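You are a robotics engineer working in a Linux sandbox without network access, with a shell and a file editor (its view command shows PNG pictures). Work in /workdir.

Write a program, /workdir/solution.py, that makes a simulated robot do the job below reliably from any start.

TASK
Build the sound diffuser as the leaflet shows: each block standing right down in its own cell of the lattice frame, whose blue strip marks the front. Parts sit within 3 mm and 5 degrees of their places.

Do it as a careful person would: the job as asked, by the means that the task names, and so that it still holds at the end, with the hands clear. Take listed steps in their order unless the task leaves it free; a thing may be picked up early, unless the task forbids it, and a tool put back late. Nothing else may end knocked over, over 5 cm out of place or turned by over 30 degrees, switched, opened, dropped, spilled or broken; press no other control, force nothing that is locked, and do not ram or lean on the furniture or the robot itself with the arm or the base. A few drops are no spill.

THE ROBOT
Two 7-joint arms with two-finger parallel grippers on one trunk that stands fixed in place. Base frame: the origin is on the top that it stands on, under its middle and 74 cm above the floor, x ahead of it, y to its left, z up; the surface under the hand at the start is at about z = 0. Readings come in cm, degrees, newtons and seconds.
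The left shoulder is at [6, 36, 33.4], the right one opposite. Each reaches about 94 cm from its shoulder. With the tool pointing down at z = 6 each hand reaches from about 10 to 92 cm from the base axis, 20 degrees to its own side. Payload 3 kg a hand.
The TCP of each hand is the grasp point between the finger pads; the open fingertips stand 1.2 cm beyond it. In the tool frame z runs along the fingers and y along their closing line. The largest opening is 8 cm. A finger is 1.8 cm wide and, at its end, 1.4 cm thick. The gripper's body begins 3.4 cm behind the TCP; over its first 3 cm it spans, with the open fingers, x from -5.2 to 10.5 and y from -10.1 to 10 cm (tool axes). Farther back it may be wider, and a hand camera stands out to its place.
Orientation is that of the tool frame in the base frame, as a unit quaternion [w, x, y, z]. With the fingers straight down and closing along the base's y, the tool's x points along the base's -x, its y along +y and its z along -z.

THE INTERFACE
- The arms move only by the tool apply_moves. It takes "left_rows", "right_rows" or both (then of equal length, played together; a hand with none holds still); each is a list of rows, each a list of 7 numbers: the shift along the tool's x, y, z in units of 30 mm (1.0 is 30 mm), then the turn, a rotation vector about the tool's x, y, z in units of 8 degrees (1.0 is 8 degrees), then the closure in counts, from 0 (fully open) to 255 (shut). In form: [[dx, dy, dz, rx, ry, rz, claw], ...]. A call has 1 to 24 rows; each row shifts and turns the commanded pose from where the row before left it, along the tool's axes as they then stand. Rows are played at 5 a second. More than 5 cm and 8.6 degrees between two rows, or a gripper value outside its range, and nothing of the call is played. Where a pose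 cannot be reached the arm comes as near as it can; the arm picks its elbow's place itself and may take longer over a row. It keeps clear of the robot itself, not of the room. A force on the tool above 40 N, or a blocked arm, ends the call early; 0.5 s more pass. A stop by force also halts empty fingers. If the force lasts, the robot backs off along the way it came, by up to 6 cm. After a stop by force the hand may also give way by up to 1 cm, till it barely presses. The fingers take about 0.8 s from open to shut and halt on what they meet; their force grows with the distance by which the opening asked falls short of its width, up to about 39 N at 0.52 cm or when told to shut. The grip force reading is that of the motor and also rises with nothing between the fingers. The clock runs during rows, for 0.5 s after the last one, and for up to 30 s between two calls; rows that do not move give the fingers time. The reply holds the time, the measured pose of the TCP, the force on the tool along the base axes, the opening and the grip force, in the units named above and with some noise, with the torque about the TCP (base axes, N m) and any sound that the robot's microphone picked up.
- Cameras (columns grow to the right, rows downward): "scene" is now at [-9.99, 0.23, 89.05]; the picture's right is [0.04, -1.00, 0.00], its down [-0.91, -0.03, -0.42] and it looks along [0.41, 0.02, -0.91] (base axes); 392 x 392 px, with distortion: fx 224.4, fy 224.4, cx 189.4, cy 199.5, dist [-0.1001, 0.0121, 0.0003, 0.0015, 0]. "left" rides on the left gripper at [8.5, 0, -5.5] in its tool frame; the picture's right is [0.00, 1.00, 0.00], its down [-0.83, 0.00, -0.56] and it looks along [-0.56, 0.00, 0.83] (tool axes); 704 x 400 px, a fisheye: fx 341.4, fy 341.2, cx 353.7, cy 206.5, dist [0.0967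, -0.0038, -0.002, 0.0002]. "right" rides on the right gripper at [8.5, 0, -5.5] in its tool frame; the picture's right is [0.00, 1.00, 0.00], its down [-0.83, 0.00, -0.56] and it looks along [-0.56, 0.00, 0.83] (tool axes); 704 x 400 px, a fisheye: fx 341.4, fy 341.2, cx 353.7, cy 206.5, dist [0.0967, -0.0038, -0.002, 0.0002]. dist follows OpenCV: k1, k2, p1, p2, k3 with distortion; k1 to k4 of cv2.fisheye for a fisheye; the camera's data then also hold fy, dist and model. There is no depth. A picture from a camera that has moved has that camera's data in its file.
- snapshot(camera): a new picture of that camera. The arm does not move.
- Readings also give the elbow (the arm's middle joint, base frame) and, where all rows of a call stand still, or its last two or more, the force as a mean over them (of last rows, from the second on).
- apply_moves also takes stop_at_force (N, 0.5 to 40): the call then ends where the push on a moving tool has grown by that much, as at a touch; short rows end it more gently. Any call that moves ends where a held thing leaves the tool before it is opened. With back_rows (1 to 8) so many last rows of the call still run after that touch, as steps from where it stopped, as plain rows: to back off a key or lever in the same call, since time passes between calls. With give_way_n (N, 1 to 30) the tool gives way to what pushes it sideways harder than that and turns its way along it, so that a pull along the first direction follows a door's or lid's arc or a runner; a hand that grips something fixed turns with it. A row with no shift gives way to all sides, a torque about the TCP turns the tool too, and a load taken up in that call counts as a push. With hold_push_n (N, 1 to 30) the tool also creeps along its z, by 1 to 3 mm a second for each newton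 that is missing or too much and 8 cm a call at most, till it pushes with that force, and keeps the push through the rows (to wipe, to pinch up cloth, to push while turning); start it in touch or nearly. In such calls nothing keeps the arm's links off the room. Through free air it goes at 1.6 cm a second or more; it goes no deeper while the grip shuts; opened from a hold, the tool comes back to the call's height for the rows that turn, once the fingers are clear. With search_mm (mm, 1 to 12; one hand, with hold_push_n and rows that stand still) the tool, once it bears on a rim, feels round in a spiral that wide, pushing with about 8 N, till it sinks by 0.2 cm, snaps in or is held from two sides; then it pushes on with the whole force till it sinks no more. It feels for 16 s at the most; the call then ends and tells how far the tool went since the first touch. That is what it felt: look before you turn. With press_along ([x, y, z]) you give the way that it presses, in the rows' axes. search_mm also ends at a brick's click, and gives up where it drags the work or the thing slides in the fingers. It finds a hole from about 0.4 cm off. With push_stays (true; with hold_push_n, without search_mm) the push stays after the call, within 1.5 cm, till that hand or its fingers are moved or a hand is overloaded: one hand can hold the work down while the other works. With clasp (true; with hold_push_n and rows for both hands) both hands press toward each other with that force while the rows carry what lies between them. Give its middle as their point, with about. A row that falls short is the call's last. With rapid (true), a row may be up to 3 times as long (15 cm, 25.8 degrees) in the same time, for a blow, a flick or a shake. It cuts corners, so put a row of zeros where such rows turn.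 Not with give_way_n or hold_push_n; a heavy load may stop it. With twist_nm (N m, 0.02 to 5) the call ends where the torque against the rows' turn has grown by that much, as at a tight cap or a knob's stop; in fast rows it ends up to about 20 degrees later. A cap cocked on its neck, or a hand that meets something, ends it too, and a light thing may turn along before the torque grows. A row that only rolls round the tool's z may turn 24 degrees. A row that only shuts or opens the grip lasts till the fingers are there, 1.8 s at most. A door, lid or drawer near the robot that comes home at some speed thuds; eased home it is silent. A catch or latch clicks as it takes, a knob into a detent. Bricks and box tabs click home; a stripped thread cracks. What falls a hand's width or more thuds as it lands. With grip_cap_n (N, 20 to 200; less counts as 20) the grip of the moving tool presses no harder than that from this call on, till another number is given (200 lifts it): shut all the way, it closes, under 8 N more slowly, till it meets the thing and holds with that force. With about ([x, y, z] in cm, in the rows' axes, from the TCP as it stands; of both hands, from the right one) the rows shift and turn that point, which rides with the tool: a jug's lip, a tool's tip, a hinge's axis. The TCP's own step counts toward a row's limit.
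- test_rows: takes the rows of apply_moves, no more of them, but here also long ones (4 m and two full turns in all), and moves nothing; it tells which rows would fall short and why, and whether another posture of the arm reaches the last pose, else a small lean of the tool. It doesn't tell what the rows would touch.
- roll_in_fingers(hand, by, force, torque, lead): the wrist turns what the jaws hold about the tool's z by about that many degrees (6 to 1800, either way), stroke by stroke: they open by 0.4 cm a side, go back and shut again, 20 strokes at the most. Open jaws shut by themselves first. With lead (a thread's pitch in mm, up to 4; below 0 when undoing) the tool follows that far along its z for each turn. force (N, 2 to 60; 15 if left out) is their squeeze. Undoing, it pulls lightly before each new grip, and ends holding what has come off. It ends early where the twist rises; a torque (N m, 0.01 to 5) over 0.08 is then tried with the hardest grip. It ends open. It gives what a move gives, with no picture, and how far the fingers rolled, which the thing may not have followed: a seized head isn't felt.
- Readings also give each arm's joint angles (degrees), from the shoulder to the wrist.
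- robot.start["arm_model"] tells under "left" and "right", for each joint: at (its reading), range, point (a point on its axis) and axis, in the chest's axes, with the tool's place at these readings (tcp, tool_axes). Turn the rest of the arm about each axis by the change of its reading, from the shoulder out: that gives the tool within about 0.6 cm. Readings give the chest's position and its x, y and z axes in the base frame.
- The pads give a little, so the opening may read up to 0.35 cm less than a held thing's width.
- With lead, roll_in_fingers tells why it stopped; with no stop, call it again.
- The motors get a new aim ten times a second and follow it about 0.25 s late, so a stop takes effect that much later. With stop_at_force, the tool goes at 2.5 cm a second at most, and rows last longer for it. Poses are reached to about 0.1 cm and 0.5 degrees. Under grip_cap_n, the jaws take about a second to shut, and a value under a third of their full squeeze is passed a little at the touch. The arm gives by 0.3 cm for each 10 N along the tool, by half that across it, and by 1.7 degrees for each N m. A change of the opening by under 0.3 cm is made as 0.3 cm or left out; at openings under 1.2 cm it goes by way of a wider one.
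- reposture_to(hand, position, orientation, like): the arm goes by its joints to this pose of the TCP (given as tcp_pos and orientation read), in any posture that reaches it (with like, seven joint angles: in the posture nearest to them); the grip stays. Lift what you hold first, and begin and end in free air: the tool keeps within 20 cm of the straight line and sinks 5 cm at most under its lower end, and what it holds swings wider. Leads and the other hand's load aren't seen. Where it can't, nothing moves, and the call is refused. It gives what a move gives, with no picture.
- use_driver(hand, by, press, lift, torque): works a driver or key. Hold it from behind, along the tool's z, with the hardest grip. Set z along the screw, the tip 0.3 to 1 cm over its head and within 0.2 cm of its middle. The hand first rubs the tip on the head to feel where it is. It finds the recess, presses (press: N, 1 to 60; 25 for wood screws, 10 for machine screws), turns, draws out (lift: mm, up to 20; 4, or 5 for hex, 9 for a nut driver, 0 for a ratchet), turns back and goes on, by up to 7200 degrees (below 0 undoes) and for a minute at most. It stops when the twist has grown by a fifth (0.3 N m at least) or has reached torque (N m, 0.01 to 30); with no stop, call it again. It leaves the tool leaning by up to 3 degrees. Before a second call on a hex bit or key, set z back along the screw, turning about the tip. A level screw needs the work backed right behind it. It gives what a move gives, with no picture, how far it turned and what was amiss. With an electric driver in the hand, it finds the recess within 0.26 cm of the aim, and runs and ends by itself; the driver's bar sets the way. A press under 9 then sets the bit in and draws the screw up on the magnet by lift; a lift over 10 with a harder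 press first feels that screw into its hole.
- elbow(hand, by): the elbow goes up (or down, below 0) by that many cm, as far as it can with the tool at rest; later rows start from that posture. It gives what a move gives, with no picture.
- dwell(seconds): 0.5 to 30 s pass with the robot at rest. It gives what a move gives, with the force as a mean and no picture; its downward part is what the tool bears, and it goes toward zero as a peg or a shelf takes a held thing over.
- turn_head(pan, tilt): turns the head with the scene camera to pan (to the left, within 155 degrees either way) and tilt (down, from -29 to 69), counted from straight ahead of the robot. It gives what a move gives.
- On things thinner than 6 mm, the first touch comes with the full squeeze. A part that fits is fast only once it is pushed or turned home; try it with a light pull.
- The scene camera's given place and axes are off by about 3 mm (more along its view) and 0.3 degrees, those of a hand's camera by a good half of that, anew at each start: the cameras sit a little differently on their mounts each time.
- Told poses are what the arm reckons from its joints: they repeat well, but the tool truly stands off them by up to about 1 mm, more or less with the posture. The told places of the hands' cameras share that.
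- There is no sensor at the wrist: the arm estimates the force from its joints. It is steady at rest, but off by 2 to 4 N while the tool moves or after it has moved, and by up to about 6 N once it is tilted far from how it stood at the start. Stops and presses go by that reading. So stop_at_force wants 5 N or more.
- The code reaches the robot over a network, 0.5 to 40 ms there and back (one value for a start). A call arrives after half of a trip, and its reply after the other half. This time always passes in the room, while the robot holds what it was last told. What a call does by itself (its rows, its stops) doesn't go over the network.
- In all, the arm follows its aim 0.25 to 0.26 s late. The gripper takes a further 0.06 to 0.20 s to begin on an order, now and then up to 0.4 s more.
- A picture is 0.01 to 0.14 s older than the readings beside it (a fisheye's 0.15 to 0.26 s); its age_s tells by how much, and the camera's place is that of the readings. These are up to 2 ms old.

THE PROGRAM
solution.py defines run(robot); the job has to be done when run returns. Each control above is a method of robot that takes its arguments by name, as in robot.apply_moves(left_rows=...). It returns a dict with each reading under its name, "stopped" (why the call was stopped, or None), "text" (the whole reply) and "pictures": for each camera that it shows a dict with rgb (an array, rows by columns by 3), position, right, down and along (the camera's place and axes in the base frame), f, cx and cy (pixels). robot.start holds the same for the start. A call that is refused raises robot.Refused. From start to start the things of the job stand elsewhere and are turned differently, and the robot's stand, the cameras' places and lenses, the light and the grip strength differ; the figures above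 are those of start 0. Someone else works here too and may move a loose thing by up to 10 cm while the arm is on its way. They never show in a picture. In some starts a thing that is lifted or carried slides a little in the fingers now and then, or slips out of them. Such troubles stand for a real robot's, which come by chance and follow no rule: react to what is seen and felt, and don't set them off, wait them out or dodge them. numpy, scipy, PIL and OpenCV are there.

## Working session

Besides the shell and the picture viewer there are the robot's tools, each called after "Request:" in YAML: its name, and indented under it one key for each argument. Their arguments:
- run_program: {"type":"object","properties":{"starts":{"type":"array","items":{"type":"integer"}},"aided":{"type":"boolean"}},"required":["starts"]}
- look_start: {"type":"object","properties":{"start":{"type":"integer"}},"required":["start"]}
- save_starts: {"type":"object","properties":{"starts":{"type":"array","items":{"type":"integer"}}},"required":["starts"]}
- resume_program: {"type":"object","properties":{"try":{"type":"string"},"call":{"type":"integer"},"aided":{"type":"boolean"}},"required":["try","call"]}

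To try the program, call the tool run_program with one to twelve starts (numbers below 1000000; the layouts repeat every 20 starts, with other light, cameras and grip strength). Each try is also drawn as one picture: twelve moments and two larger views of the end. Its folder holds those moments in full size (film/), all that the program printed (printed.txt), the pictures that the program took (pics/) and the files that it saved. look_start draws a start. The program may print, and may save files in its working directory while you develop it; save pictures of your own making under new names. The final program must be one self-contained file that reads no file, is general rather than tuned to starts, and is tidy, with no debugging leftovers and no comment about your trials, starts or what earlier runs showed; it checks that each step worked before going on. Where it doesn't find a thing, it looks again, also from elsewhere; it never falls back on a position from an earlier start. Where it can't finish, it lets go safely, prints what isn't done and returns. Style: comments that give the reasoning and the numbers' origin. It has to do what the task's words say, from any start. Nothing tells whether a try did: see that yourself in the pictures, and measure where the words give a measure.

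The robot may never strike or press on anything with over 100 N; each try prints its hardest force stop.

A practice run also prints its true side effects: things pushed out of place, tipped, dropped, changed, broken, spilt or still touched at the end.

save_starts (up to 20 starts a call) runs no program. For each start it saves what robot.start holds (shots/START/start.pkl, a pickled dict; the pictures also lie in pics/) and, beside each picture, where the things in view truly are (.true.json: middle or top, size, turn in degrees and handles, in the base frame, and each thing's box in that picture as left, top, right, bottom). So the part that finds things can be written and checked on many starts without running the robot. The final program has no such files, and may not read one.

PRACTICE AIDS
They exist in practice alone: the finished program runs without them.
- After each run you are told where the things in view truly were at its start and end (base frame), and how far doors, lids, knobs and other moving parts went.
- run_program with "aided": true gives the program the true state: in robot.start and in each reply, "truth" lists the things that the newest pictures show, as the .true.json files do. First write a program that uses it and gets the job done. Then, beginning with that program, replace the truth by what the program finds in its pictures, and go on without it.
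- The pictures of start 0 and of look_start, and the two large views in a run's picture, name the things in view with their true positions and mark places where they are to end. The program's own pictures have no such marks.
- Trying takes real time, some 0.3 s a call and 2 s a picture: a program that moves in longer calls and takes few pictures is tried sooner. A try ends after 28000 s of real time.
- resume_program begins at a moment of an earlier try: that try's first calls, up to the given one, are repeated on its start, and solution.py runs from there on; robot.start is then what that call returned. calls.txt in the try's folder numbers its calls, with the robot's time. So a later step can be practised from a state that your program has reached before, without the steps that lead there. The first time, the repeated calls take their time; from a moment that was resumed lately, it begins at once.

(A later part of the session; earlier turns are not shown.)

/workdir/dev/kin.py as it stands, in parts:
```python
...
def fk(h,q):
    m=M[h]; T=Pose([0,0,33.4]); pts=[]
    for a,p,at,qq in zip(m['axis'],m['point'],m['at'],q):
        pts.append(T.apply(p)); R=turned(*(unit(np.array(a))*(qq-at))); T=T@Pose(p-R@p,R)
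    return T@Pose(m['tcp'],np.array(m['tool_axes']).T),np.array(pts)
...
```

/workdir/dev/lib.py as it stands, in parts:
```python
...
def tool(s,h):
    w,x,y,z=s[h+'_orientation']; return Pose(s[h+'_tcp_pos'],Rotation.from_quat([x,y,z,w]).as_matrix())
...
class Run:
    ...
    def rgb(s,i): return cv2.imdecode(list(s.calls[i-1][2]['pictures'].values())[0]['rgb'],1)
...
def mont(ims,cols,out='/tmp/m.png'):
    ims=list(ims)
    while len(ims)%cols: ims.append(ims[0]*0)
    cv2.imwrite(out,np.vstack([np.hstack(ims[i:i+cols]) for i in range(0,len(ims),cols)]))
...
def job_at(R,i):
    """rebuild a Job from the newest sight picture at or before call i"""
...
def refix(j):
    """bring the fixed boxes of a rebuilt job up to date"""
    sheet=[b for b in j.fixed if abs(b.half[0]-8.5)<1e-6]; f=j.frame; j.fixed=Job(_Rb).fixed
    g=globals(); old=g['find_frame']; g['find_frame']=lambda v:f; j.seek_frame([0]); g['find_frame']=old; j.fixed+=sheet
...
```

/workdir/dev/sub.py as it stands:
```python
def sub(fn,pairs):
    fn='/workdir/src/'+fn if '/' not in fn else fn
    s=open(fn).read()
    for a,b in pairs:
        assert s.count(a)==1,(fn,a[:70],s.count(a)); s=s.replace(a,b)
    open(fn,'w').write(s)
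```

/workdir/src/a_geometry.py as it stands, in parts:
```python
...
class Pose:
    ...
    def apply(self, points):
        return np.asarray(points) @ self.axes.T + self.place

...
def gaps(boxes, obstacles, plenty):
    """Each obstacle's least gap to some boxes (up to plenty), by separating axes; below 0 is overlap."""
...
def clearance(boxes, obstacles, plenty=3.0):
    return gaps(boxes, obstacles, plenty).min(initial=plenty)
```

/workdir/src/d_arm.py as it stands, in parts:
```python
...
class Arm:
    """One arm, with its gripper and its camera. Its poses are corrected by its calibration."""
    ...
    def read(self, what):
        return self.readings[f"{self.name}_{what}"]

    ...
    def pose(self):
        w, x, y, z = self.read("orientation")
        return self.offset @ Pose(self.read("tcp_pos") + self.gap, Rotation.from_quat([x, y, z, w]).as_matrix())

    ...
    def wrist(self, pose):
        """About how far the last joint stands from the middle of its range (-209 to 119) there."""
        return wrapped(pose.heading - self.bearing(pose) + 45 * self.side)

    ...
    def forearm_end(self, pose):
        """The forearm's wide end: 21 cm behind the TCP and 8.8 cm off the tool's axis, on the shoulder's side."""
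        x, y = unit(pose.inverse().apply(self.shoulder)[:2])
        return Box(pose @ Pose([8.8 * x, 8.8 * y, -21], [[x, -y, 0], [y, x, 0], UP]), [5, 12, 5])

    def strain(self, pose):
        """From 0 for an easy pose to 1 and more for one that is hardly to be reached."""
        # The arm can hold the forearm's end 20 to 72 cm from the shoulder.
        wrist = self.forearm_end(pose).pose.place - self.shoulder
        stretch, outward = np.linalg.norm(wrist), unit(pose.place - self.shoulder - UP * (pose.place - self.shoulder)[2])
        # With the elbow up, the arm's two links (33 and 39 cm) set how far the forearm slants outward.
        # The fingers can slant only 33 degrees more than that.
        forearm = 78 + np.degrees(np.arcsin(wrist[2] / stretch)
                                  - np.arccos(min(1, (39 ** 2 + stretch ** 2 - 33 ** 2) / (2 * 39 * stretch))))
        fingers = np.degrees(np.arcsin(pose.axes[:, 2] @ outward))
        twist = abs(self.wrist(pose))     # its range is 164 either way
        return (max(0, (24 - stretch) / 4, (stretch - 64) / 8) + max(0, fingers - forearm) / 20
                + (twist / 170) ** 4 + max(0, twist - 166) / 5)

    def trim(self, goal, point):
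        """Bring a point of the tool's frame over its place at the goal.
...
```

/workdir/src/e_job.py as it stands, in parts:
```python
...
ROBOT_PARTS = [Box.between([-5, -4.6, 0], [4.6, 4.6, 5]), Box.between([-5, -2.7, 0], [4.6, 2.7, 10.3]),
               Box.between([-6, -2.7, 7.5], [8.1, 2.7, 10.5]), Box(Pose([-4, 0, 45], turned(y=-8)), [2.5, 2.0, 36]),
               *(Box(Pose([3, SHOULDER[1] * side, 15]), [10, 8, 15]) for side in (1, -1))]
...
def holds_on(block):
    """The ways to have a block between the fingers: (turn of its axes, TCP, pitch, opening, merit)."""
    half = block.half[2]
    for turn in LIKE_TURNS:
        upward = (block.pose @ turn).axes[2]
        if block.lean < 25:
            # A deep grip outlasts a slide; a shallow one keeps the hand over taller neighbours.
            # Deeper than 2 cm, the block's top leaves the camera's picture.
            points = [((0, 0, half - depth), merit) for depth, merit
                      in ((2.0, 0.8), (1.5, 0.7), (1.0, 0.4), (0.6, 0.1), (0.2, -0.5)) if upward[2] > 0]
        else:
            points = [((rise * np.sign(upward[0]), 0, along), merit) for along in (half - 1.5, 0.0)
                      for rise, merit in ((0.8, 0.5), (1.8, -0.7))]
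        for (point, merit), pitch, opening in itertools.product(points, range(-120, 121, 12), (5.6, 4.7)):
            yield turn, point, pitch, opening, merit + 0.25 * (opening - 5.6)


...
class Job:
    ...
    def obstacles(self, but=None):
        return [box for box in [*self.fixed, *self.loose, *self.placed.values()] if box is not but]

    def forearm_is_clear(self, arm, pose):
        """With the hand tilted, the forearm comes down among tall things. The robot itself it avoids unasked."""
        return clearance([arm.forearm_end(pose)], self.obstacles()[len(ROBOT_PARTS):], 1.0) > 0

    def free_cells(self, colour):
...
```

```bash
cd /workdir; grep -v " move \| test \| trim \| grip \| top \| foot \| repose \| sight \|SOUND" runs/025_start16/notes.txt | sed -n '4,$p' | cut -c1-165 | grep -v "measure  \[" | tail -95; grep -B3 -A12 TROUBLE runs/025_start10/notes.txt | grep -v " move \| test "| cut -c1-160
```

```text
375  565.9 aside [  9.   -18.     2.25] 0 60 48 failed 1
376  571.7 TROUBLE the block slipped out of the fingers
415  618.0 hunt white [ 5. -8.  4.] [ 5.07 -7.54  1.96] lean 89.16 q 0.63 3
457  650.2 choose left white [ 5.07 -7.54  1.96] 90 tilt 15 depth 2.20 1.20 merit 5.57 drag [-1.55 -5.8 ] in_way 0 failed 13
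516  712.9 hunt white [  4. -13.   4.] [  3.56 -13.2    1.92] lean 89.79 q 0.60 0
520  712.9 choose left white [  3.56 -13.2    1.92] -118 tilt 18 depth 1.50 5.60 merit -5.11 lay  in_way 0 failed 1
535  751.8 aside [33.  39.   1.9] 90 30 18 failed 0
543  773.9 down [ 0.07 -0.02 -0.03]
550  783.1 choose left white [32.99 38.97  1.85] -150 tilt 30 depth 1.50 5.60 merit -3.19 stand  in_way 0 failed 0
565  802.0 aside [27.   39.    2.25] 0 0 60 failed 0
574  826.1 down [ 0.33 -0.09  0.22]
583  841.4 choose right white [27.2  38.84  2.11] -179 tilt 12 depth 1.00 5.60 merit 0.47 seat  in_way 0 failed 0
595  860.4 TROUBLE stopped in row 1 (right hand): the arm was blocked (hand on the other arm); the commanded pose is now the measured one
618  892.0 choose right white [27.1  38.93  2.23] -86 tilt 12 depth 1.00 5.60 merit 0.14 seat  in_way 0 failed 0
634  915.0 carry (1, 3) 90 height 16.90 3 merit 0.53
645  939.0 feel_in  it sank and bears again, or is held from two sides; the com [-0.14, 0.08, 0.03] [2.0, 0.6, 0.3]
645  939.0 foot2 [32.02 -4.01  1.61] [-0.84  1.3   1.12]
649  942.2 placed [-1.2   1.34 -0.28] 0.22 0.92
652  953.9 choose right orange [ 2.98 14.99  3.59] 150 tilt 0 depth 2.00 5.60 merit 1.79 seat  in_way 0 failed 0
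667  973.4 carry (3, 0) 180 height 13.94 3 merit 0.98
680  995.0 feel_in  it sank and bears again, or is held from two sides; the com [-0.01, -0.04, -1.16] [-0.3, 0.7, 2.3]
680  995.0 foot2 [23.3   9.11  1.66] [-0.04  0.48  1.6 ]
684  998.0 placed [-0.44  0.34  0.91] 0.71 0.95
687 1009.7 choose right orange [26.45 18.83  3.67] 170 tilt 0 depth 1.00 5.60 merit 1.29 seat  in_way 0 failed 0
702 1028.0 carry (2, 2) 180 height 18.01 4 merit 0.96
716 1063.7 feel_in  [-0.07, 0.0, -0.04] [-4.3, -0.3, 9.2]
716 1063.7 foot2 [27.58  0.24  1.51] [-1.24 -0.24  0.15]
720 1067.5 placed [-0.88  0.15  0.32] 0.55 0.85
725 1082.1 choose left orange [ 27.18 -13.21   3.6 ] -178 tilt 12 depth 2.00 5.60 merit 1.29 seat  in_way 0 failed 0
740 1100.8 carry (1, 1) 0 height 16.55 4 merit 0.90
755 1126.9 placed [ 1.28 -0.2  -0.15] 0.59 0.96
758 1132.2 choose left orange [ 27.35 -24.11   3.69] 165 tilt 12 depth 0.60 5.60 merit 0.65 seat  in_way 0 failed 0
773 1151.1 carry (0, 3) -180 height 19.84 3 merit 0.95
786 1186.5 feel_in  [-0.19, 0.08, -0.08] [-0.7, -3.2, 6.1]
786 1186.5 foot2 [36.2  -4.15  1.5 ] [-3.02 -0.14  0.  ]
790 1189.9 placed [-1.39  0.28  0.84] 0.28 0.78
793 1204.3 choose left teal [ 33.9  -24.29   4.9 ] -162 tilt 12 depth 2.00 5.60 merit 1.39 seat  in_way 0 failed 0
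808 1222.3 carry (0, 0) -90 height 23.48 3 merit 1.00
826 1251.2 placed [-0.23 -1.43  0.23] 0.54 0.96
829 1256.9 choose left teal [ 34.07 -13.38   4.81] -179 tilt 12 depth 2.00 5.60 merit 1.36 seat  in_way 0 failed 0
844 1274.2 carry (3, 1) -90 height 18.93 3 merit 1.00
858 1297.0 placed [-0.16  1.1   2.21] 0.92 0.70
863 1309.0 choose right teal [34.08 24.31  4.85] 109 tilt 0 depth 0.60 5.60 merit 0.54 seat  in_way 0 failed 0
878 1326.0 carry (2, 3) 90 height 24.88 3 merit 1.00
892 1346.1 placed [0.25 0.91 0.17] 0.28 0.86
895 1350.1 choose right teal [33.64 18.22  4.83] 176 tilt 0 depth 0.60 5.60 merit 1.07 seat  in_way 0 failed 0
910 1367.7 carry (1, 2) 90 height 22.87 3 merit 0.67
911 1368.9 TROUBLE the block slipped out of the fingers
949 1413.9 hunt teal [34. 22.  6.] [33.99 23.5   1.99] lean 89.30 q 0.78 3
951 1437.5 choose left teal [33.99 23.5   1.99] -95 tilt 31 depth 1.50 5.60 merit -5.86 stand  in_way 1 failed 0
952 1437.5 choose left black [42.99 27.86  5.87] -121 tilt 0 depth 2.00 5.60 merit -0.73 stand  in_way 0 failed 0
970 1456.4 aside [  6. -15.   6.] 0 -120 0 failed 1
977 1475.4 down [-0.02  0.04  0.14]
984 1484.5 choose left teal [33.99 23.5   1.99] -95 tilt 31 depth 1.50 5.60 merit -3.86 stand  in_way 0 failed 0
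999 1503.8 aside [30.   39.    4.75] 0 -30 60 failed 0
1007 1521.8 down [ 0.24 -0.09  0.11]
1014 1532.7 choose left teal [30.32 38.87  4.83] -29 tilt 24 depth 0.60 5.60 merit 0.06 seat  in_way 0 failed 0
1029 1550.3 carry (1, 2) -90 height 22.89 3 merit 0.43
1031 1552.8 TROUBLE the block slipped out of the fingers
1052 1577.4 gone black [40.65 20.81  6.14] 0.07
1069 1596.8 hunt teal [37. 27.  6.] [38.04 26.81  2.01] lean 89.88 q 0.62 3
1086 1633.1 hunt black [40.95 19.33  6.09] [40.95 19.31  6.13] lean 0.08 q 0.73 3
1093 1647.5 choose right teal [38.04 26.81  2.01] 143 tilt 30 depth 1.50 5.60 merit -3.22 stand  in_way 0 failed 1
1112 1666.3 aside [39.   39.    4.75] 0 30 60 failed 1
1116 1682.8 CRASH Traceback (most recent call last):
  File "solution.py", line 1605, in run
    try: _run(_Rec(robot))
         ~~~~^^^^^^^^^^^^^
  File "solution.py", line 1541, in run
    job.build()
    ~~~~~~~~~^^
  File "solution.py", line 1521, in build
    self.step(self.to_do()[0])
    ~~~~~~~~~^^^^^^^^^^^^^^^^^
  File "solution.py", line 1506, in step
    self.set_aside()
    ~~~~~~~~~~~~~~^^
  File "solution.py", line 1413, in set_aside
    block = self.carry_aside()
  File "solution.py", line 1399, in carry_aside
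    self.arm.follow(way)
    ~~~~~~~~~~~~~~~^^^^^
  File "solution.py", line 806, in follow
    if not self.move(goal, feel):
           ~~~~~~~~~^^^^^^^^^^^^
  File "solution.py", line 793, in move
    self.readings = self.robot.apply_moves(**self.rows(poses[:MOST_ROWS]),
                    ~~~~~~~~~~~~~~~~~~~~~~^^^^^^^^^^^^^^^^^^^^^^^^^^^^^^^^
                                           **({"stop_at_force": feel} if feel else {}))
                                           ^^^^^^^^^^^^^^^^^^^^^^^^^^^^^^^^^^^^^^^^^^^^
  File "solution.py", line 1570, in f
    if len(_CALLS) > 2000 or _tm.time() - _T0 > 2400: raise RuntimeError("dev limit")
                                                      ^^^^^^^^^^^^^^^^^^^^^^^^^^^^^^^
RuntimeError: dev limit

196  299.7 carry (1, 3) 90 height 14.81 3 merit 0.50
197  300.4 TROUBLE the block slipped out of the fingers
198  301.5 grip 4.80 4.86 0.10 [-0.5, 1.7, -1.2] None
201  306.6 repose right [57.8, -10.8, 2.2, 126.8, -11.9, 86.0, -26.9] None
209  313.1 repose right [58.1, -10.7, 2.0, 126.7, -12.0, 86.1, -26.9] None
210  315.5 repose right [38.7, -55.5, -58.5, 129.4, -44.4, 88.4, -2.5] None
211  318.1 repose left [59.5, -10.7, 0.7, 126.9, -12.0, 86.0, -26.6] None
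```

```bash
cd /workdir && for s in 13 16 10 11; do echo $s $(stat -c %y runs/025_start$s/pics/$(ls runs/025_start$s/pics | head -1) | cut -c12-19) $(stat -c %y runs/025_start$s/notes.txt | cut -c12-19) $(stat -c %y runs/025_start$s/film.png | cut -c12-19); done; awk '$1>=583 && $1<=600' runs/025_start16/notes.txt | cut -c1-200;  grep -v " move \| test \| trim \| grip \| top \| foot \| repose \| sight \|SOUND" runs/025_start16/notes.txt | awk '$1>70 && $1<376' | cut -c1-165 | grep -v "measure  \[\|placed\|foot2\|feel_in"
```

```text
13 00:00:00 23:46:05 00:00:00
16 00:00:00 23:58:11 00:00:00
10 00:00:00 23:48:10 00:00:00
11 00:00:00 23:46:57 00:00:00
583  841.4 test every row is in reach
583  841.4 choose right white [27.2  38.84  2.11] -179 tilt 12 depth 1.00 5.60 merit 0.47 seat  in_way 0 failed 0
584  843.3 grip 8.00 8.00 0.00 [-0.6, 0.5, 2.8] None
585  845.0 move right [30.   -2.74 16.  ] 90 err [ 0.15  1.44 -0.3 ] [-0.02 -0.02 -0.08] [-0.8, -0.7, 1.0] 8.00 None
586  849.2 move right [27.2  38.84 16.  ] -179 err [ 1.62 -0.65  0.96] [-0.28  0.44 -0.4 ] [0.9, 0.7, -0.4] 8.00 None
587  850.0 move right [27.2  38.84 16.  ] -179 err [-0.48  0.75  0.16] [ 0.58 -0.25  0.27] [-1.0, 0.1, -0.7] 8.00 None
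589  851.1 sight [-1.15  0.11  0.15] [ 0.01 -0.05 -0.46] 0.96
590  852.3 grip 5.60 5.58 0.10 [-1.0, 0.2, -0.7] None
591  856.6 move right [27.08 38.85  7.57] -180 err [-0.18 -0.67  0.15] [ 0.09 -0.09 -0.24] [-0.7, 0.3, 0.6] 5.58 None
593  857.7 sight [-0.38 -0.04  1.16] [ 0.01 -0.07  0.02] 0.97
594  858.5 move right [27.04 38.85  7.19] -180 err [ 0.42 -0.21 -0.11] [-0.08  0.33  0.18] [0.2, -0.2, 2.0] 5.58 None
595  860.4 SOUND ['the right wrist leant on something, up to 19 N']
595  860.4 move right [27.04 38.85  3.49] -180 err [-9.38  0.69 33.59] [-0.44  1.01  1.41] [0.4, -0.8, -1.3] 5.58 stopped in row 1 (right hand): the arm was blocked (hand on the other arm); the comman
595  860.4 TROUBLE stopped in row 1 (right hand): the arm was blocked (hand on the other arm); the commanded pose is now the measured one
596  861.4 move right [26.11 38.92 33.  ] -178 err [  -0.79    1.11 -225.14] [0.34 0.   0.03] [-0.7, 1.2, -0.1] 5.58 stopped in row 3 (left hand): the arm was blocked (arm near the other arm); the com
597  864.5 SOUND ['the right wrist leant on something, up to 8 N']
597  864.5 repose right [59.3, -10.8, 0.8, 126.8, -11.8, 85.9, -26.9] None
600  865.6 test every row is in reach
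 74   94.1 calib 5 [-0.03  0.03 -0.18] [ 0.09  0.22 -0.14] [-0.17 -0.07  0.15] [-0.02  0.02 -0.02] 0.98
 74   94.1 loose [('t', [34.1, -13.4], 0.76), ('t', [33.7, 18.2], 0.71), ('t', [34.1, 24.3], 0.49), ('t', [33.9, -24.3], 0.68), ('o', [27.2, -13.2], 0.69), ('o', [26
 79  120.8 choose left white [ 21.31 -18.73   2.27] 179 tilt 0 depth 1.00 5.60 merit 1.38 seat  in_way 0 failed 0
 94  140.4 carry (3, 2) -90 height 13.98 3 merit 0.76
118  191.0 choose right white [12.73  5.48  2.29] -144 tilt 12 depth 0.60 5.60 merit 0.37 seat  in_way 0 failed 0
133  212.0 carry (0, 1) 90 height 12.92 3 merit 1.00
135  214.2 TROUBLE the block slipped out of the fingers
174  262.3 hunt white [14.89  7.39  2.26] [14.93  7.41  2.21] lean 0.63 q 0.65 3
179  282.7 choose right white [14.93  7.41  2.21] -144 tilt 1 depth 0.60 5.60 merit 0.90 seat  in_way 0 failed 0
194  302.7 carry (0, 1) 90 height 12.89 3 merit 1.00
195  304.0 TROUBLE the block slipped out of the fingers
253  376.6 hunt white [14.11 -5.1   2.24] [14.17 -5.1   2.31] lean 0.95 q 0.65 3
256  389.4 choose left white [14.17 -5.1   2.31] 129 tilt 1 depth 0.20 4.70 merit -0.64 seat  in_way 0 failed 0
271  410.1 carry (2, 0) -90 height 11.85 4 merit 1.00
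292  445.4 choose right white [18.73 25.48  2.29] 164 tilt 12 depth 1.00 5.60 merit -1.69 seat  in_way 1 failed 0
293  445.4 choose right orange [26.28 25.13  3.59] 100 tilt 0 depth 0.60 4.70 merit -2.30 stand  in_way 0 failed 0
308  465.2 aside [ 3.  15.   3.5] 0 150 0 failed 0
315  482.4 down [-0.01  0.03  0.15]
322  492.9 choose right white [18.73 25.48  2.29] 164 tilt 12 depth 1.00 5.60 merit 0.31 seat  in_way 0 failed 0
337  512.6 carry (0, 1) 90 height 12.51 4 merit 0.63
360  545.6 choose right white [ 8.16 -5.35  2.38] 3 tilt 48 depth 2.00 5.60 merit -3.06 stand  in_way 0 failed 0
375  565.9 aside [  9.   -18.     2.25] 0 60 48 failed 1
```

```bash
cd /workdir && cat > /tmp/t3.py <<'E'
exec(open('/workdir/dev/lib.py').read())
R=Run('025_start16')
for i in (586,591,594,595,596):
    r=R.calls[i-1][2]; print(i,{k:r[k] for k in ('right_tcp_pos','right_joint angles','right_elbow','left_tcp_pos','left_joint angles','left_elbow')})
print(R.calls[594][2]['text'][:700]); print(R.calls[595][2]['text'][:400])
print(tool(R.calls[593][2],'right').axes)
mont([R.rgb(i)[...,::-1] for i in (589,593)],2)
E
python3 /tmp/t3.py; cat dev/kin.py | head -40
```

```text
586 {'right_tcp_pos': [27.43, 38.86, 15.99], 'right_joint angles': [52.7, 61.0, 42.4, 61.7, -51.0, 71.1, -84.4], 'right_elbow': [20.11, -8.29, 43.39], 'left_tcp_pos': [39.04, 63.94, 39.0], 'left_joint angles': [38.6, -55.5, -58.3, 129.6, -44.5, 88.3, -2.6], 'left_elbow': [-8.08, 56.2, 54.9]}
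591 {'right_tcp_pos': [27.11, 38.9, 7.47], 'right_joint angles': [51.3, 70.7, 46.5, 60.4, -61.6, 67.8, -79.9], 'right_elbow': [21.2, -7.5, 38.51], 'left_tcp_pos': [39.05, 63.94, 39.0], 'left_joint angles': [38.5, -55.4, -58.3, 129.6, -44.4, 88.3, -2.6], 'left_elbow': [-8.1, 56.2, 54.9]}
594 {'right_tcp_pos': [27.15, 38.91, 7.04], 'right_joint angles': [51.2, 71.3, 46.5, 60.0, -61.4, 67.5, -80.7], 'right_elbow': [21.19, -7.49, 38.2], 'left_tcp_pos': [39.05, 63.94, 39.0], 'left_joint angles': [38.5, -55.4, -58.3, 129.6, -44.4, 88.3, -2.6], 'left_elbow': [-8.1, 56.2, 54.9]}
595 {'right_tcp_pos': [26.17, 39.0, 6.71], 'right_joint angles': [49.0, 75.0, 54.1, 59.5, -68.5, 70.9, -80.3], 'right_elbow': [21.81, -7.61, 36.9], 'left_tcp_pos': [39.03, 63.96, 39.0], 'left_joint angles': [38.5, -55.4, -58.3, 129.6, -44.4, 88.3, -2.6], 'left_elbow': [-8.1, 56.2, 54.9]}
596 {'right_tcp_pos': [26.09, 39.11, 10.35], 'right_joint angles': [48.4, 71.3, 54.5, 61.1, -66.3, 72.4, -80.6], 'right_elbow': [21.9, -8.01, 39.02], 'left_tcp_pos': [39.03, 63.96, 39.0], 'left_joint angles': [38.5, -55.4, -58.3, 129.6, -44.4, 88.3, -2.6], 'left_elbow': [-8.1, 56.2, 54.9]}
time_s: 860.4
left_tcp_pos: [39.03, 63.96, 39.0]
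left_orientation: [0.001, 0.001, 1.0, -0.001]
left_ft_force: [-1.0, 0.4, -1.9]
left_torque: [0.12, -0.09, 0.07]
left_grip_width: 4.77
left_gripper_force: 0.1
left_joint angles: [38.5, -55.4, -58.3, 129.6, -44.4, 88.3, -2.6]
left_elbow: [-8.1, 56.2, 54.9]
right_tcp_pos: [26.17, 39.0, 6.71]
right_orientation: [0.002, 0.995, 0.014, 0.097]
right_ft_force: [0.4, -0.8, -1.3]
right_torque: [0.01, 0.05, 0.05]
right_grip_width: 5.58
right_gripper_force: 0.1
right_joint angles: [49.0, 75.0, 54.1, 59.5, -68.5, 70.9, -80.3]
right_elbow: [21.81, -7.61, 36.9]
right joints allow a turn about the tool's z of: [50.0, -60.0]
the right wrist leant on something, 
time_s: 861.4
left_tcp_pos: [39.03, 63.96, 39.0]
left_orientation: [0.001, 0.001, 1.0, -0.001]
left_ft_force: [-1.1, 0.6, -1.6]
left_torque: [0.03, 0.01, 0.14]
left_grip_width: 4.77
left_gripper_force: 0.0
left_joint angles: [38.5, -55.4, -58.3, 129.6, -44.4, 88.3, -2.6]
left_elbow: [-8.1, 56.2, 54.9]
right_tcp_pos: [26.09, 39.11, 10.35]
right_orientation: [-0.001, 0.995, 0.014, 0.097]
right_ft_fo
[[ 0.98  0.01  0.2 ]
 [ 0.01 -1.    0.  ]
 [ 0.2   0.   -0.98]]
exec(open('/workdir/dev/lib.py').read())
from scipy.optimize import least_squares
M=pickle.load(open('/workdir/shots/0/start.pkl','rb'))['arm_model']
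def fk(h,q):
    m=M[h]; T=Pose([0,0,33.4]); pts=[]
    for a,p,at,qq in zip(m['axis'],m['point'],m['at'],q):
        pts.append(T.apply(p)); R=turned(*(unit(np.array(a))*(qq-at))); T=T@Pose(p-R@p,R)
    return T@Pose(m['tcp'],np.array(m['tool_axes']).T),np.array(pts)
def swivel(h,pts):
    u=unit(pts[5]-pts[0]); e=pts[3]-pts[0]; up=unit(UP-u*u[2]); return np.degrees(np.arctan2(e@np.cross(up,u),e@up))*(1 if h=='left' else -1)
def ik(h,P,sw,q0=None):
    s=1 if h=='left' else -1; b=np.degrees(np.arctan2(P.place[1]-36*s,P.place[0]-6))
    q0=q0 if q0 is not None else [-s*b,-10,0,130,0,50,s*(wrapped(P.heading-b+45*s)-45*s)]
    def f(q):
        T,p=fk(h,q); return [*(T.place-P.place),*rotation_vector(T.axes@P.axes.T),swivel(h,p)-sw]
    r=least_squares(f,q0); return r.x,r.cost
if __name__=='__main__':
  for h,s in (('left',1),('right',-1)):
    for pl,hd in (([42,0,34],-90),([44,68,40],0),([36,-6,34],-90)):
        for sw in (0,25,45,-25):
            P=tool_pose([pl[0],pl[1]*s,pl[2]],hd*s); q,c=ik(h,P,sw); print(h,pl,sw,q.round(),round(c,3),fk(h,q)[1][3].round())
```

View /workdir/runs/025_start16/film.png

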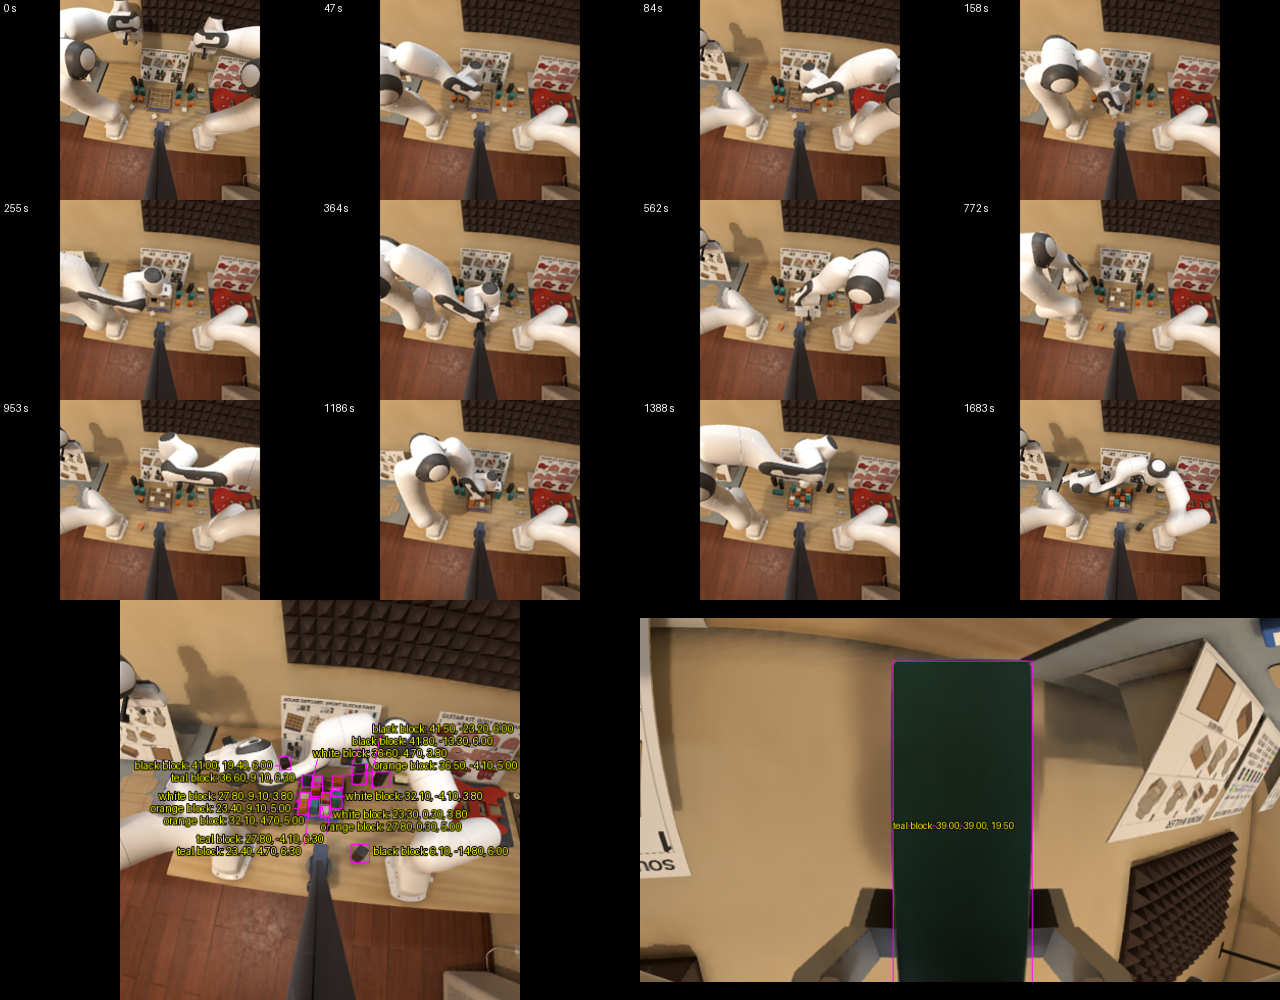

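```bash
cd /workdir && grep -h -c "" /dev/null; grep "leant\|blocked\|hardest" runs/02[0-5]*/notes.txt runs/019*/notes.txt | grep -v "hardest press" | cut -c1-190 | head -20; cat > /tmp/t4.py <<'E'
exec(open('/workdir/dev/lib.py').read())
import os
rows=[]
for r in glob.glob('runs/02[45]*/calls.pkl')+glob.glob('runs/019*/calls.pkl'):
    R=Run(r.split('/')[1]); best={}
    for i,(n,k,rep) in enumerate(R.calls):
        if n!='apply_moves' or not rep: continue
        h='left' if 'left_rows' in k else 'right'; T=tool(rep,h); o=np.array([6,36*(-1 if h=='left' else 1),33.4])
        d=np.linalg.norm(T.apply([0,0,-24])-o)
        if d<23:
            key=tuple((T.place[:2]/3).round())
            if key not in best or d<best[key][0]: best[key]=(d,R.name,i+1,h,T.place.round(),round(T.heading),round(T.tilt),rep['stopped'] and rep['stopped'][:60])
    rows+=best.values()
for r in sorted(rows,key=lambda r:r[0])[:26]: print('%.1f'%r[0],*r[1:])
E
python3 /tmp/t4.py
```

```text
0
runs/020_start12/notes.txt:570  787.1 move left [42.66 38.64  2.2 ] -30 err [ 3.11 -1.68 18.31] [-0.53 -1.02  0.06] [-2.4, 1.2, 1.0] 3.77 stopped in row 7 (left hand): the arm was blocked (f
runs/025_start16/notes.txt:574  826.1 SOUND ['the left forearm leant on something, up to 43 N']
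runs/025_start16/notes.txt:574  826.1 move left [27.66 39.    2.21] 0 err [ 3.19 -0.82 10.23] [-0.43 -0.58  0.27] [-2.7, 1.6, 1.5] 3.75 stopped in row 9 (left hand): the arm was blocked (for
runs/025_start16/notes.txt:575  827.1 SOUND ['the left forearm leant on something, up to 9 N']
runs/025_start16/notes.txt:576  828.0 SOUND ['the left forearm leant on something, up to 4 N']
runs/025_start16/notes.txt:595  860.4 SOUND ['the right wrist leant on something, up to 19 N']
runs/025_start16/notes.txt:595  860.4 move right [27.04 38.85  3.49] -180 err [-9.38  0.69 33.59] [-0.44  1.01  1.41] [0.4, -0.8, -1.3] 5.58 stopped in row 1 (right hand): the arm was blocke
runs/025_start16/notes.txt:595  860.4 TROUBLE stopped in row 1 (right hand): the arm was blocked (hand on the other arm); the commanded pose is now the measured one
runs/025_start16/notes.txt:596  861.4 move right [26.11 38.92 33.  ] -178 err [  -0.79    1.11 -225.14] [0.34 0.   0.03] [-0.7, 1.2, -0.1] 5.58 stopped in row 3 (left hand): the arm was bloc
runs/025_start16/notes.txt:597  864.5 SOUND ['the right wrist leant on something, up to 8 N']
runs/025_start16/notes.txt:1007 1521.8 SOUND ['the left forearm leant on something, up to 45 N']
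runs/025_start16/notes.txt:1007 1521.8 move left [30.63 38.65  7.08] -30 err [ 2.17 -0.72  9.19] [-0.34 -0.47  0.37] [-2.1, 0.9, -0.3] 3.78 stopped in row 9 (left hand): the arm was blocked 
runs/025_start16/notes.txt:1008 1522.8 SOUND ['the left forearm leant on something, up to 10 N']
runs/025_start16/notes.txt:1009 1523.7 SOUND ['the left forearm leant on something, up to 5 N']
15.5 024_start16 952 right [-3.  6. 16.] -90 55 None
15.8 025_start16 596 right [26. 39. 10.] -178 11 stopped in row 3 (left hand): the arm was blocked (arm near 
16.5 025_start16 1116 right [38. 39. 23.] 30 60 None
16.9 025_start16 473 left [  4. -13.   9.] 90 15 None
17.6 025_start10 255 right [22. 29.  8.] 165 0 None
17.7 024_start19 224 left [ 14. -20.   9.] -87 0 None
17.8 019_start1 156 left [ 21. -27.   7.] -164 0 None
17.9 024_start19 259 right [27. 28.  9.] 146 13 None
18.0 019_start6 195 left [ 24. -32.   7.] 160 0 None
18.1 024_start16 302 left [  9. -18.   7.] -119 1 None
18.4 024_start15 132 left [ 18. -22.  10.] -150 0 None
18.7 019_start1 191 right [25. 24.  8.] -176 12 None
18.9 024_start16 340 right [23. 33.  7.] 129 6 None
19.0 024_start18 164 left [ 21. -25.   7.] -152 0 None
19.2 024_start16 781 right [-5.  7. 16.] -90 49 None
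19.5 025_start11 194 left [ 23. -26.   8.] 162 0 None
19.7 025_start10 121 left [ 12. -17.   7.] -106 0 None
19.9 025_start16 1097 right [35. 29. 16.] 143 30 None
20.0 024_start17 234 right [24. 27.  8.] 129 0 None
20.3 024_start19 92 right [14. 17.  8.] 92 0 None
20.6 024_start14 197 left [ 18. -25.  12.] -178 12 None
20.6 019_start7 196 left [ 14. -22.   8.] -128 12 None
20.6 019_start6 159 left [ 19. -25.   7.] -11 11 None
20.7 019_start8 195 left [ 19. -27.   7.] -119 12 None
20.8 025_start16 772 left [ 27. -24.  10.] 165 13 None
20.8 019_start6 260 left [ 31. -30.   9.] -37 24 None
```

```bash
cd /workdir && cat > /tmp/t5.py <<'E'
exec(open('/workdir/dev/kin.py').read().split("if __name__")[0])
import os
for r in sorted(glob.glob('runs/02[0-5]*/calls.pkl')+glob.glob('runs/01[89]*/calls.pkl')):
    R=Run(r.split('/')[1])
    for i,(n,k,rep) in enumerate(R.calls):
        if rep and rep.get('stopped') and 'blocked' in rep['stopped']:
            h='left' if 'left_rows' in k else 'right'; T=tool(rep,h); q=rep[h+'_joint angles']
            print(R.name,i+1,rep['stopped'][:110]); print('   ',T.place,round(T.heading),round(T.tilt),'z',T.axes[:,2],q,'\n   pts',fk(h,q)[1][3:].round().tolist(), 'fe',Arm(_Rb,h).forearm_end(T).pose.place)
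E
python3 /tmp/t5.py; awk '$1>=565 && $1<=576' runs/025_start16/notes.txt | cut -c1-150;awk '$1>=999 && $1<=1008' runs/025_start16/notes.txt | cut -c1-150
```

```text
018_start4 418 stopped in row 8 (left hand): the arm was blocked (arm near the robot's body); the commanded pose is now the m
    [42.63 16.99 20.29] -60 48 z [ 0.38 -0.64 -0.67] [-83.9, 31.5, 86.0, 170.5, -34.4, -20.0, -30.7] 
   pts [[16.0, 52.0, 60.0], [28.0, 32.0, 28.0], [28.0, 32.0, 28.0], [39.0, 23.0, 27.0]] fe [26.66 29.33 30.83]
020_start12 570 stopped in row 7 (left hand): the arm was blocked (forearm on something outside); the commanded pose is now th
    [43.14 38.5   3.9 ] -30 59 z [-0.74  0.43 -0.51] [47.5, 46.7, -39.5, 120.8, 4.5, 77.5, -30.6] 
   pts [[28.0, 19.0, 50.0], [53.0, 28.0, 21.0], [53.0, 28.0, 21.0], [51.0, 34.0, 9.0]] fe [53.32 28.05 21.38]
025_start16 574 stopped in row 9 (left hand): the arm was blocked (forearm on something outside); the commanded pose is now th
    [28.04 38.98  3.12] 0 60 z [-0.87 -0.   -0.5 ] [46.8, 39.2, -43.0, 143.2, 22.6, 73.3, -25.3] 
   pts [[27.0, 22.0, 54.0], [42.0, 35.0, 20.0], [42.0, 35.0, 20.0], [37.0, 39.0, 8.0]] fe [41.84 38.39 21.22]
025_start16 595 stopped in row 1 (right hand): the arm was blocked (hand on the other arm); the commanded pose is now the meas
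    [26.17 39.    6.71] -178 11 z [ 0.19 -0.   -0.98] [49.0, 75.0, 54.1, 59.5, -68.5, 70.9, -80.3] 
   pts [[22.0, -8.0, 37.0], [24.0, 30.0, 27.0], [24.0, 30.0, 27.0], [24.0, 39.0, 17.0]] fe [20.46 30.39 27.  ]
025_start16 596 stopped in row 3 (left hand): the arm was blocked (arm near the other arm); the commanded pose is now the meas
    [26.09 39.11 10.35] -178 11 z [ 0.19  0.   -0.98] [48.4, 71.3, 54.5, 61.1, -66.3, 72.4, -80.6] 
   pts [[22.0, -8.0, 39.0], [24.0, 30.0, 31.0], [24.0, 30.0, 31.0], [24.0, 39.0, 20.0]] fe [20.32 30.39 30.58]
025_start16 1007 stopped in row 9 (left hand): the arm was blocked (forearm on something outside); the commanded pose is now th
    [30.89 38.64  7.87] -30 58 z [-0.74  0.42 -0.53] [-88.7, -65.4, 112.0, 144.5, 34.9, 81.8, -56.4] 
   pts [[13.0, 6.0, 44.0], [40.0, 25.0, 23.0], [40.0, 25.0, 23.0], [38.0, 34.0, 13.0]] fe [40.92 28.7  25.73]
565  802.0 test every row is in reach
565  802.0 aside [27.   39.    2.25] 0 0 60 failed 0
566  806.2 move left [33.39 39.09 16.49] -150 err [-0.32 -0.64 -0.63] [ 0.27 -0.04  0.06] [-0.8, 0.6, -3.2] 3.75 None
567  811.9 move left [30.    0.   16.49] 0 err [ 7.14 77.56  0.67] [ -5.02 -17.38 -29.71] [-1.2, 2.0, 0.3] 3.75 None
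568  813.8 move left [30.    0.   16.49] 0 err [ 1.03  0.66 -0.68] [ 0.18 -0.03  0.2 ] [-2.0, 2.3, 0.5] 3.75 None
569  816.9 move left [27.77 39.04 16.49] 0 err [-0.53  0.41  0.06] [ 0.12 -0.03  0.1 ] [-1.4, 0.2, 0.4] 3.75 None
570  818.3 move left [27.77 39.04  5.99] 0 err [ 0.29 -0.56 -0.24] [ 0.06 -0.19 -0.  ] [-0.3, 0.4, 1.9] 3.75 None
572  819.5 measure  [-0.34 -0.    0.95] chg [-0.9   0.34 -0.85] [-0.13 -0.81  0.2 ] 0.82
573  824.0 move left [27.66 39.    5.01] 0 err [0.48 0.09 0.23] [-0.11  0.08 -0.32] [-1.0, 2.5, 2.9] 3.75 None
574  826.1 SOUND ['the left forearm leant on something, up to 43 N']
574  826.1 move left [27.66 39.    2.21] 0 err [ 3.19 -0.82 10.23] [-0.43 -0.58  0.27] [-2.7, 1.6, 1.5] 3.75 stopped in row 9 (left hand): the arm was
574  826.1 down [ 0.33 -0.09  0.22]
575  827.1 SOUND ['the left forearm leant on something, up to 9 N']
575  827.1 grip 4.80 4.77 0.00 [-1.9, 1.3, 1.2] None
576  828.0 SOUND ['the left forearm leant on something, up to 4 N']
576  828.0 move left [27.87 39.04  7.74] 0 err [ 0.09 -0.   -0.6 ] [-0.  -0.1  0. ] [-0.5, 2.9, -0.6] 4.77 None
999 1503.8 test every row is in reach
999 1503.8 aside [30.   39.    4.75] 0 -30 60 failed 0
1000 1508.0 move left [34.17 26.48 12.48] -95 err [ 0.39 -0.36  0.52] [ 0.08  0.03 -0.18] [-2.3, 2.2, -3.4] 3.78 None
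1001 1509.5 move left [34.17 38.64 12.48] -95 err [-0.01  0.41  0.04] [ 0.1   0.05 -0.1 ] [-0.4, -0.2, -1.5] 3.78 None
1002 1514.4 move left [30.76 38.64 12.48] -30 err [ 0.47  0.02 -0.17] [-0.01 -0.06  0.09] [-0.6, 2.4, -0.1] 3.78 None
1003 1515.1 move left [30.76 38.64 10.98] -30 err [-0.42 -0.79 -0.37] [-0.12 -0.03 -0.1 ] [-1.0, 2.5, 2.3] 3.78 None
1005 1516.2 measure  [-2.3  -0.03  2.23] chg [ 0.69  0.39 -1.18] [0.27 0.98 0.15] 0.89
1006 1519.5 move left [30.63 38.65  9.88] -30 err [ 0.26 -0.5  -0.31] [ 0.25 -0.04  0.24] [-0.6, 1.4, 0.8] 3.78 None
1007 1521.8 SOUND ['the left forearm leant on something, up to 45 N']
1007 1521.8 move left [30.63 38.65  7.08] -30 err [ 2.17 -0.72  9.19] [-0.34 -0.47  0.37] [-2.1, 0.9, -0.3] 3.78 stopped in row 9 (left hand): the arm
1007 1521.8 down [ 0.24 -0.09  0.11]
1008 1522.8 SOUND ['the left forearm leant on something, up to 10 N']
1008 1522.8 grip 4.80 4.77 0.10 [-0.4, 0.2, -0.1] None
```

```bash
cd /workdir && python3 - <<'E'
import re,glob,collections
C=collections.defaultdict(collections.Counter); per={}
for f in sorted(glob.glob('runs/01[5-9]*/notes.txt')+glob.glob('runs/02*/notes.txt')):
    ev=[];cur=None
    for l in open(f):
        if ' choose ' in l and 'in_way 0' in l and 'drag' not in l:
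            cur=[float(re.search(r'depth (\S+)',l)[1]),'ok',l.split()[4][0]]; ev.append(cur)
        elif cur and 'FAKEDROP' in l: cur[1]='fake'
        elif cur and 'slipped out' in l and cur[1]!='fake': cur[1]='slip' if cur[1]=='ok' else 'slid+slip'
        elif cur and 'SLID' in l and cur[1]=='ok': cur[1]='slid'
    n=[(e[0],e[2],e[1]) for e in ev if e[1] not in('ok','fake')]
    if n:
        print(f[5:-10],len(ev),n)
        for e in ev: C[min((0.2,0.6,1,1.5,2,3),key=lambda d:abs(d-e[0]))][e[1]]+=1
for d in sorted(C): print(d,dict(C[d]))
E
```

```text
Traceback (most recent call last):
  File "<stdin>", line 7, in <module>
TypeError: 'NoneType' object is not subscriptable
```

```bash
cd /workdir && python3 - <<'E'
import re,glob,collections
C=collections.defaultdict(collections.Counter); per={}
for f in sorted(glob.glob('runs/01[5-9]*/notes.txt')+glob.glob('runs/02*/notes.txt')):
    ev=[];cur=None
    for l in open(f):
        if ' choose ' in l and 'in_way 0' in l and 'drag' not in l and 'depth' in l:
            cur=[float(re.search(r'depth (\S+)',l)[1]),'ok',l.split()[4][0]]; ev.append(cur)
        elif cur and 'FAKEDROP' in l: cur[1]='fake'
        elif cur and 'slipped out' in l and cur[1]!='fake': cur[1]='slip' if cur[1]=='ok' else 'slid+slip'
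        elif cur and 'SLID' in l and cur[1]=='ok': cur[1]='slid'
    n=[(e[0],e[2],e[1]) for e in ev if e[1] not in('ok','fake')]
    if n:
        print(f[5:-10],len(ev),' '.join('%s%.1f%s'%(b,a,c) for a,b,c in n))
        for e in ev: C[min((0.2,0.6,1,1.5,2,3),key=lambda d:abs(d-e[0]))][e[1]]+=1
for d in sorted(C): print(d,dict(C[d]))
E
```

```text
018_start16 5 w1.0slip
018_start4 22 o1.5slip o1.5slid t2.0slip
019_start16 7 w1.0slip w0.6slip w1.0slip
019_start7 18 b2.0slip b2.0slip
020_start10 29 w1.0slip w1.5slip t0.6slid b2.0slip b1.5slid b1.5slip
020_start16 6 w0.6slip
024_start16 19 o0.6slip o1.5slip
024_start17 19 b2.0slip
025_start10 17 w0.2slip
025_start16 23 w0.6slip w0.6slip w2.0slip t0.6slip t0.6slip
0.2 {'slip': 1, 'ok': 3}
0.6 {'ok': 17, 'slip': 7, 'slid': 1, 'fake': 1}
1 {'ok': 34, 'slip': 4, 'fake': 1}
1.5 {'ok': 30, 'slip': 4, 'slid': 2, 'fake': 1}
2 {'ok': 48, 'slip': 6, 'fake': 4}
3 {'ok': 1}
```

```bash
cd /workdir && python3 - <<'E'
exec(open('/workdir/dev/sub.py').read())
sub('e_job.py',[
('''        """With the hand tilted, the forearm comes down among tall things. The robot itself it avoids unasked."""
        return clearance([arm.forearm_end(pose)], self.obstacles()[len(ROBOT_PARTS):], 1.0) > 0
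''','''        """With the hand tilted, the forearm comes down among tall things; the robot's own it avoids itself.

        The arm picks its elbow's place, which shifts the forearm's end by up to 4 cm at a tilt of 60.
        """
        return clearance([arm.forearm_end(pose)], self.obstacles()[len(ROBOT_PARTS):], 5.0) > pose.tilt / 15
'''),
('''(1.0, 0.4), (0.6, 0.1), (0.2, -0.5))''','''(1.0, 0.4), (0.6, -0.2), (0.2, -0.9))'''),
])
sub('d_arm.py',[
('''        twist = abs(self.wrist(pose))     # its range is 164 either way
        return (max(0, (24 - stretch) / 4, (stretch - 64) / 8) + max(0, fingers - forearm) / 20
                + (twist / 170) ** 4 + max(0, twist - 166) / 5)''',
'''        twist = abs(self.wrist(pose))     # its range is 164 either way
        # The wrist's housing meets the other arm's shoulder when their middles are 17 cm apart.
        apart = np.linalg.norm(pose.apply([0, 0, -24]) - self.shoulder * [1, -1, 1])
        return (max(0, (24 - stretch) / 4, (stretch - 64) / 8) + max(0, fingers - forearm) / 20
                + (twist / 170) ** 4 + max(0, twist - 166) / 5 + max(0, (19.5 - apart) / 2) ** 2)'''),
])
E
cat > /tmp/t6.py <<'E'
exec(open('/workdir/dev/lib.py').read())
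for n,i in (('025_start16',574),('025_start16',1007),('020_start12',570)):
    R=Run(n); j,b=job_at(R,i); refix(j); T=tool(R.calls[i-1][2],'left'); a=j.arms[0]
    g=gaps([a.forearm_end(T)],j.obstacles()[len(ROBOT_PARTS):],8); k=g.argmin(); o=j.obstacles()[len(ROBOT_PARTS):][k]
    print(n,i,round(g[k],1),getattr(o,'colour','fixed'),o.pose.place,T.tilt/15,j.forearm_is_clear(a,T))
E
python3 /tmp/t6.py; cat dev/sim.py
```

```text
025_start16 574 1.7 black [42.91 27.85  5.9 ] 4.000194069582629 False
025_start16 1007 3.2 black [40.65 20.81  6.14] 3.8838352684501722 False
020_start12 570 -1.6 black [50.89 21.4   6.05] 3.9521969863286754 False
# offline planner test: python3 dev/sim.py first last [v] : random drops, perfect sight, reach by strain
exec(open('/workdir/dev/lib.py').read())
import sys,os,copy
if not os.path.exists('/tmp/lay.pkl'):
    exec(open('/workdir/dev/wrap.py').read().split('def keep')[0].split('_T = [0.0]')[1]); out={}
    for r in sorted(glob.glob('/workdir/runs/01[5-9]_*')+glob.glob('/workdir/runs/020_*')):
        n=os.path.basename(r)
        try: R=Run(n); j,b=job_at(R,R.tagged('sight')[0]); out[int(n.split('start')[1])%20]=_raw([j.frame,j.fixed[-1],j.loose])
        except Exception: pass
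    pickle.dump(out,open('/tmp/lay.pkl','wb'))
LAY=pickle.load(open('/tmp/lay.pkl','rb')); V=len(sys.argv)>3; LOG=[]
def note(*a):
    if a[0] in ('choose','aside','TROUBLE','carry'): LOG.append(' '.join('%.2f'%x if isinstance(x,float) else str(x) for x in a))
def dev_drop(*a): pass
class FArm(Arm):
    def __init__(s,*a): super().__init__(*a); s.p=Pose(); s.o=8; s.get_ready()
    pose=property(lambda s:s.p); opening=property(lambda s:s.o)
    def repose(s,goal,like): s.p=goal
    def move(s,goal,feel=None,stride=0): s.p=goal.shifted(UP*0.8*(stride==0.3)); return True
    def grip(s,o): s.claw=round(SHUT*(1-o/8)); s.o=o or 3.8
    def look(s): return 1
    def reaches(s,route):
        s.tests[0]+=1
        return all(s.strain(p)-(s.wrist(p)/170)**4<0.6 and abs(s.wrist(p))<172 for a,b in zip([s.p,*route],route) for p in s.between(a,b,6,20))
    tests=[0]
def fit_block(b,*a): return b,1
class FJob(Job):
    def sight(s,b): return True
    def measure(s): return 1
    def lower_into(s,c): s.arm.p=s.aligned(s.seated(c).pose); return True
    def take(s,g,w): s.was=g.block; super().take(g,w)
    def put_down(s): s.back=s.was; s.let_go()
    def survey(s):
        if s.back: s.loose.append(s.back); s.back=None
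        s.arm.get_ready()
    def drag(s,g,w):
        b=g.block.carried_by(Pose(g.stroke)); s.back=settle(b,s.obstacles(but=g.block)); super().drag(g,w)
def settle(b,obs):
    b=Block(b.colour,b.pose.at_height(np.abs(b.pose.axes[2])@b.half))
    while clearance([b],obs)<-0.35 and b.pose.place[2]<16: b=b.carried_by(Pose(UP*0.1))
    return b
def scenario(n):
    r=np.random.default_rng(n); s=sorted(LAY)[n%len(LAY)]; f,sheet,loose=cook(LAY[s]); j=FJob(_Rb); j.arms=[FArm(_Rb,'left'),FArm(_Rb,'right')]; j.arm=j.arms[r.integers(2)]; j.back=None
    j.frame,j.plan,j.loose=f,PLAN,loose; j.fixed+=[sheet]; refix(j)
    class Bare:
        table=0
        def sees(s,p,*a): return np.ones(p.shape[:-1],bool)
        def hues_at(s,p): return 0*p
    j.spots=bare_spots([Bare()],[]); j.robot=type('R',(),dict(Refused=KeyError))
    for _ in range(r.integers(16)):
        col=j.to_do()[0]; c=j.free_cells(col); c=c[r.integers(len(c))]; b=min((b for b in j.loose if b.colour==col),key=lambda b:np.linalg.norm(b.pose.place-j.seated(c).pose.place)+r.random()*10); j.loose.remove(b); j.placed[c]=j.seated(c)
    col=j.to_do()[0]; c=j.free_cells(col); c=c[r.integers(len(c))]; b=min((b for b in j.loose if b.colour==col),key=lambda b:np.linalg.norm(b.pose.place-j.seated(c).pose.place)); j.loose.remove(b)
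    while True:
        p=b.pose.place+r.random()*(j.seated(c).pose.place-b.pose.place)+r.normal(0,5,3)
        d=Block(col,Pose(p,turned(z=r.uniform(0,360))@turned(y=90*(r.random()<(0.65 if col=='white' else 0.9)))))
        d=settle(d,j.obstacles()); low=d.corners()[:,2].min()
        under=Box(Pose([*d.pose.place[:2],low]),[.3,.3,.6])
        if low<0.1 or (clearance([under],[*j.fixed[6:8],*j.placed.values()])<0): break
    j.loose.append(d); return j,d,s
if __name__=='__main__':
  res=[]
  for n in range(int(sys.argv[1]),int(sys.argv[2])):
    j,d,s=scenario(n); col=d.colour; need=len(j.free_cells(col)); t=time.time(); LOG.clear(); FArm.tests[0]=0
    todo=j.to_do; j.to_do=lambda:[c for c in todo() if c==col]; desc=f'{n} lay {s} placed {len(j.placed)} {col} {(j.frame.inverse()@d.pose).place.round()} lean {round(d.lean)}'
    try: j.build(); ok=True
    except GiveUp as e: ok=False
    extra=sum(l.startswith('choose') and 'in_way 0' in l for l in LOG)-need; res.append((ok,extra,time.time()-t))
    if not ok or extra>3 or V: print(desc,'OK' if ok else 'FAIL','extra',extra,'drags',sum(' drag [' in l for l in LOG),'tests',FArm.tests[0],'cpu',round(time.time()-t),[l for l in LOG if 'TROU' in l][-1:],flush=True)
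    if V: print('\n'.join(l[:150] for l in LOG[:int(sys.argv[3])]))
  res=np.array(res); print('fails',(res[:,0]==0).sum(),'of',len(res),'extra',np.bincount(res[res[:,0]==1,1].astype(int)),'cpu',res[:,2].mean().round())
```

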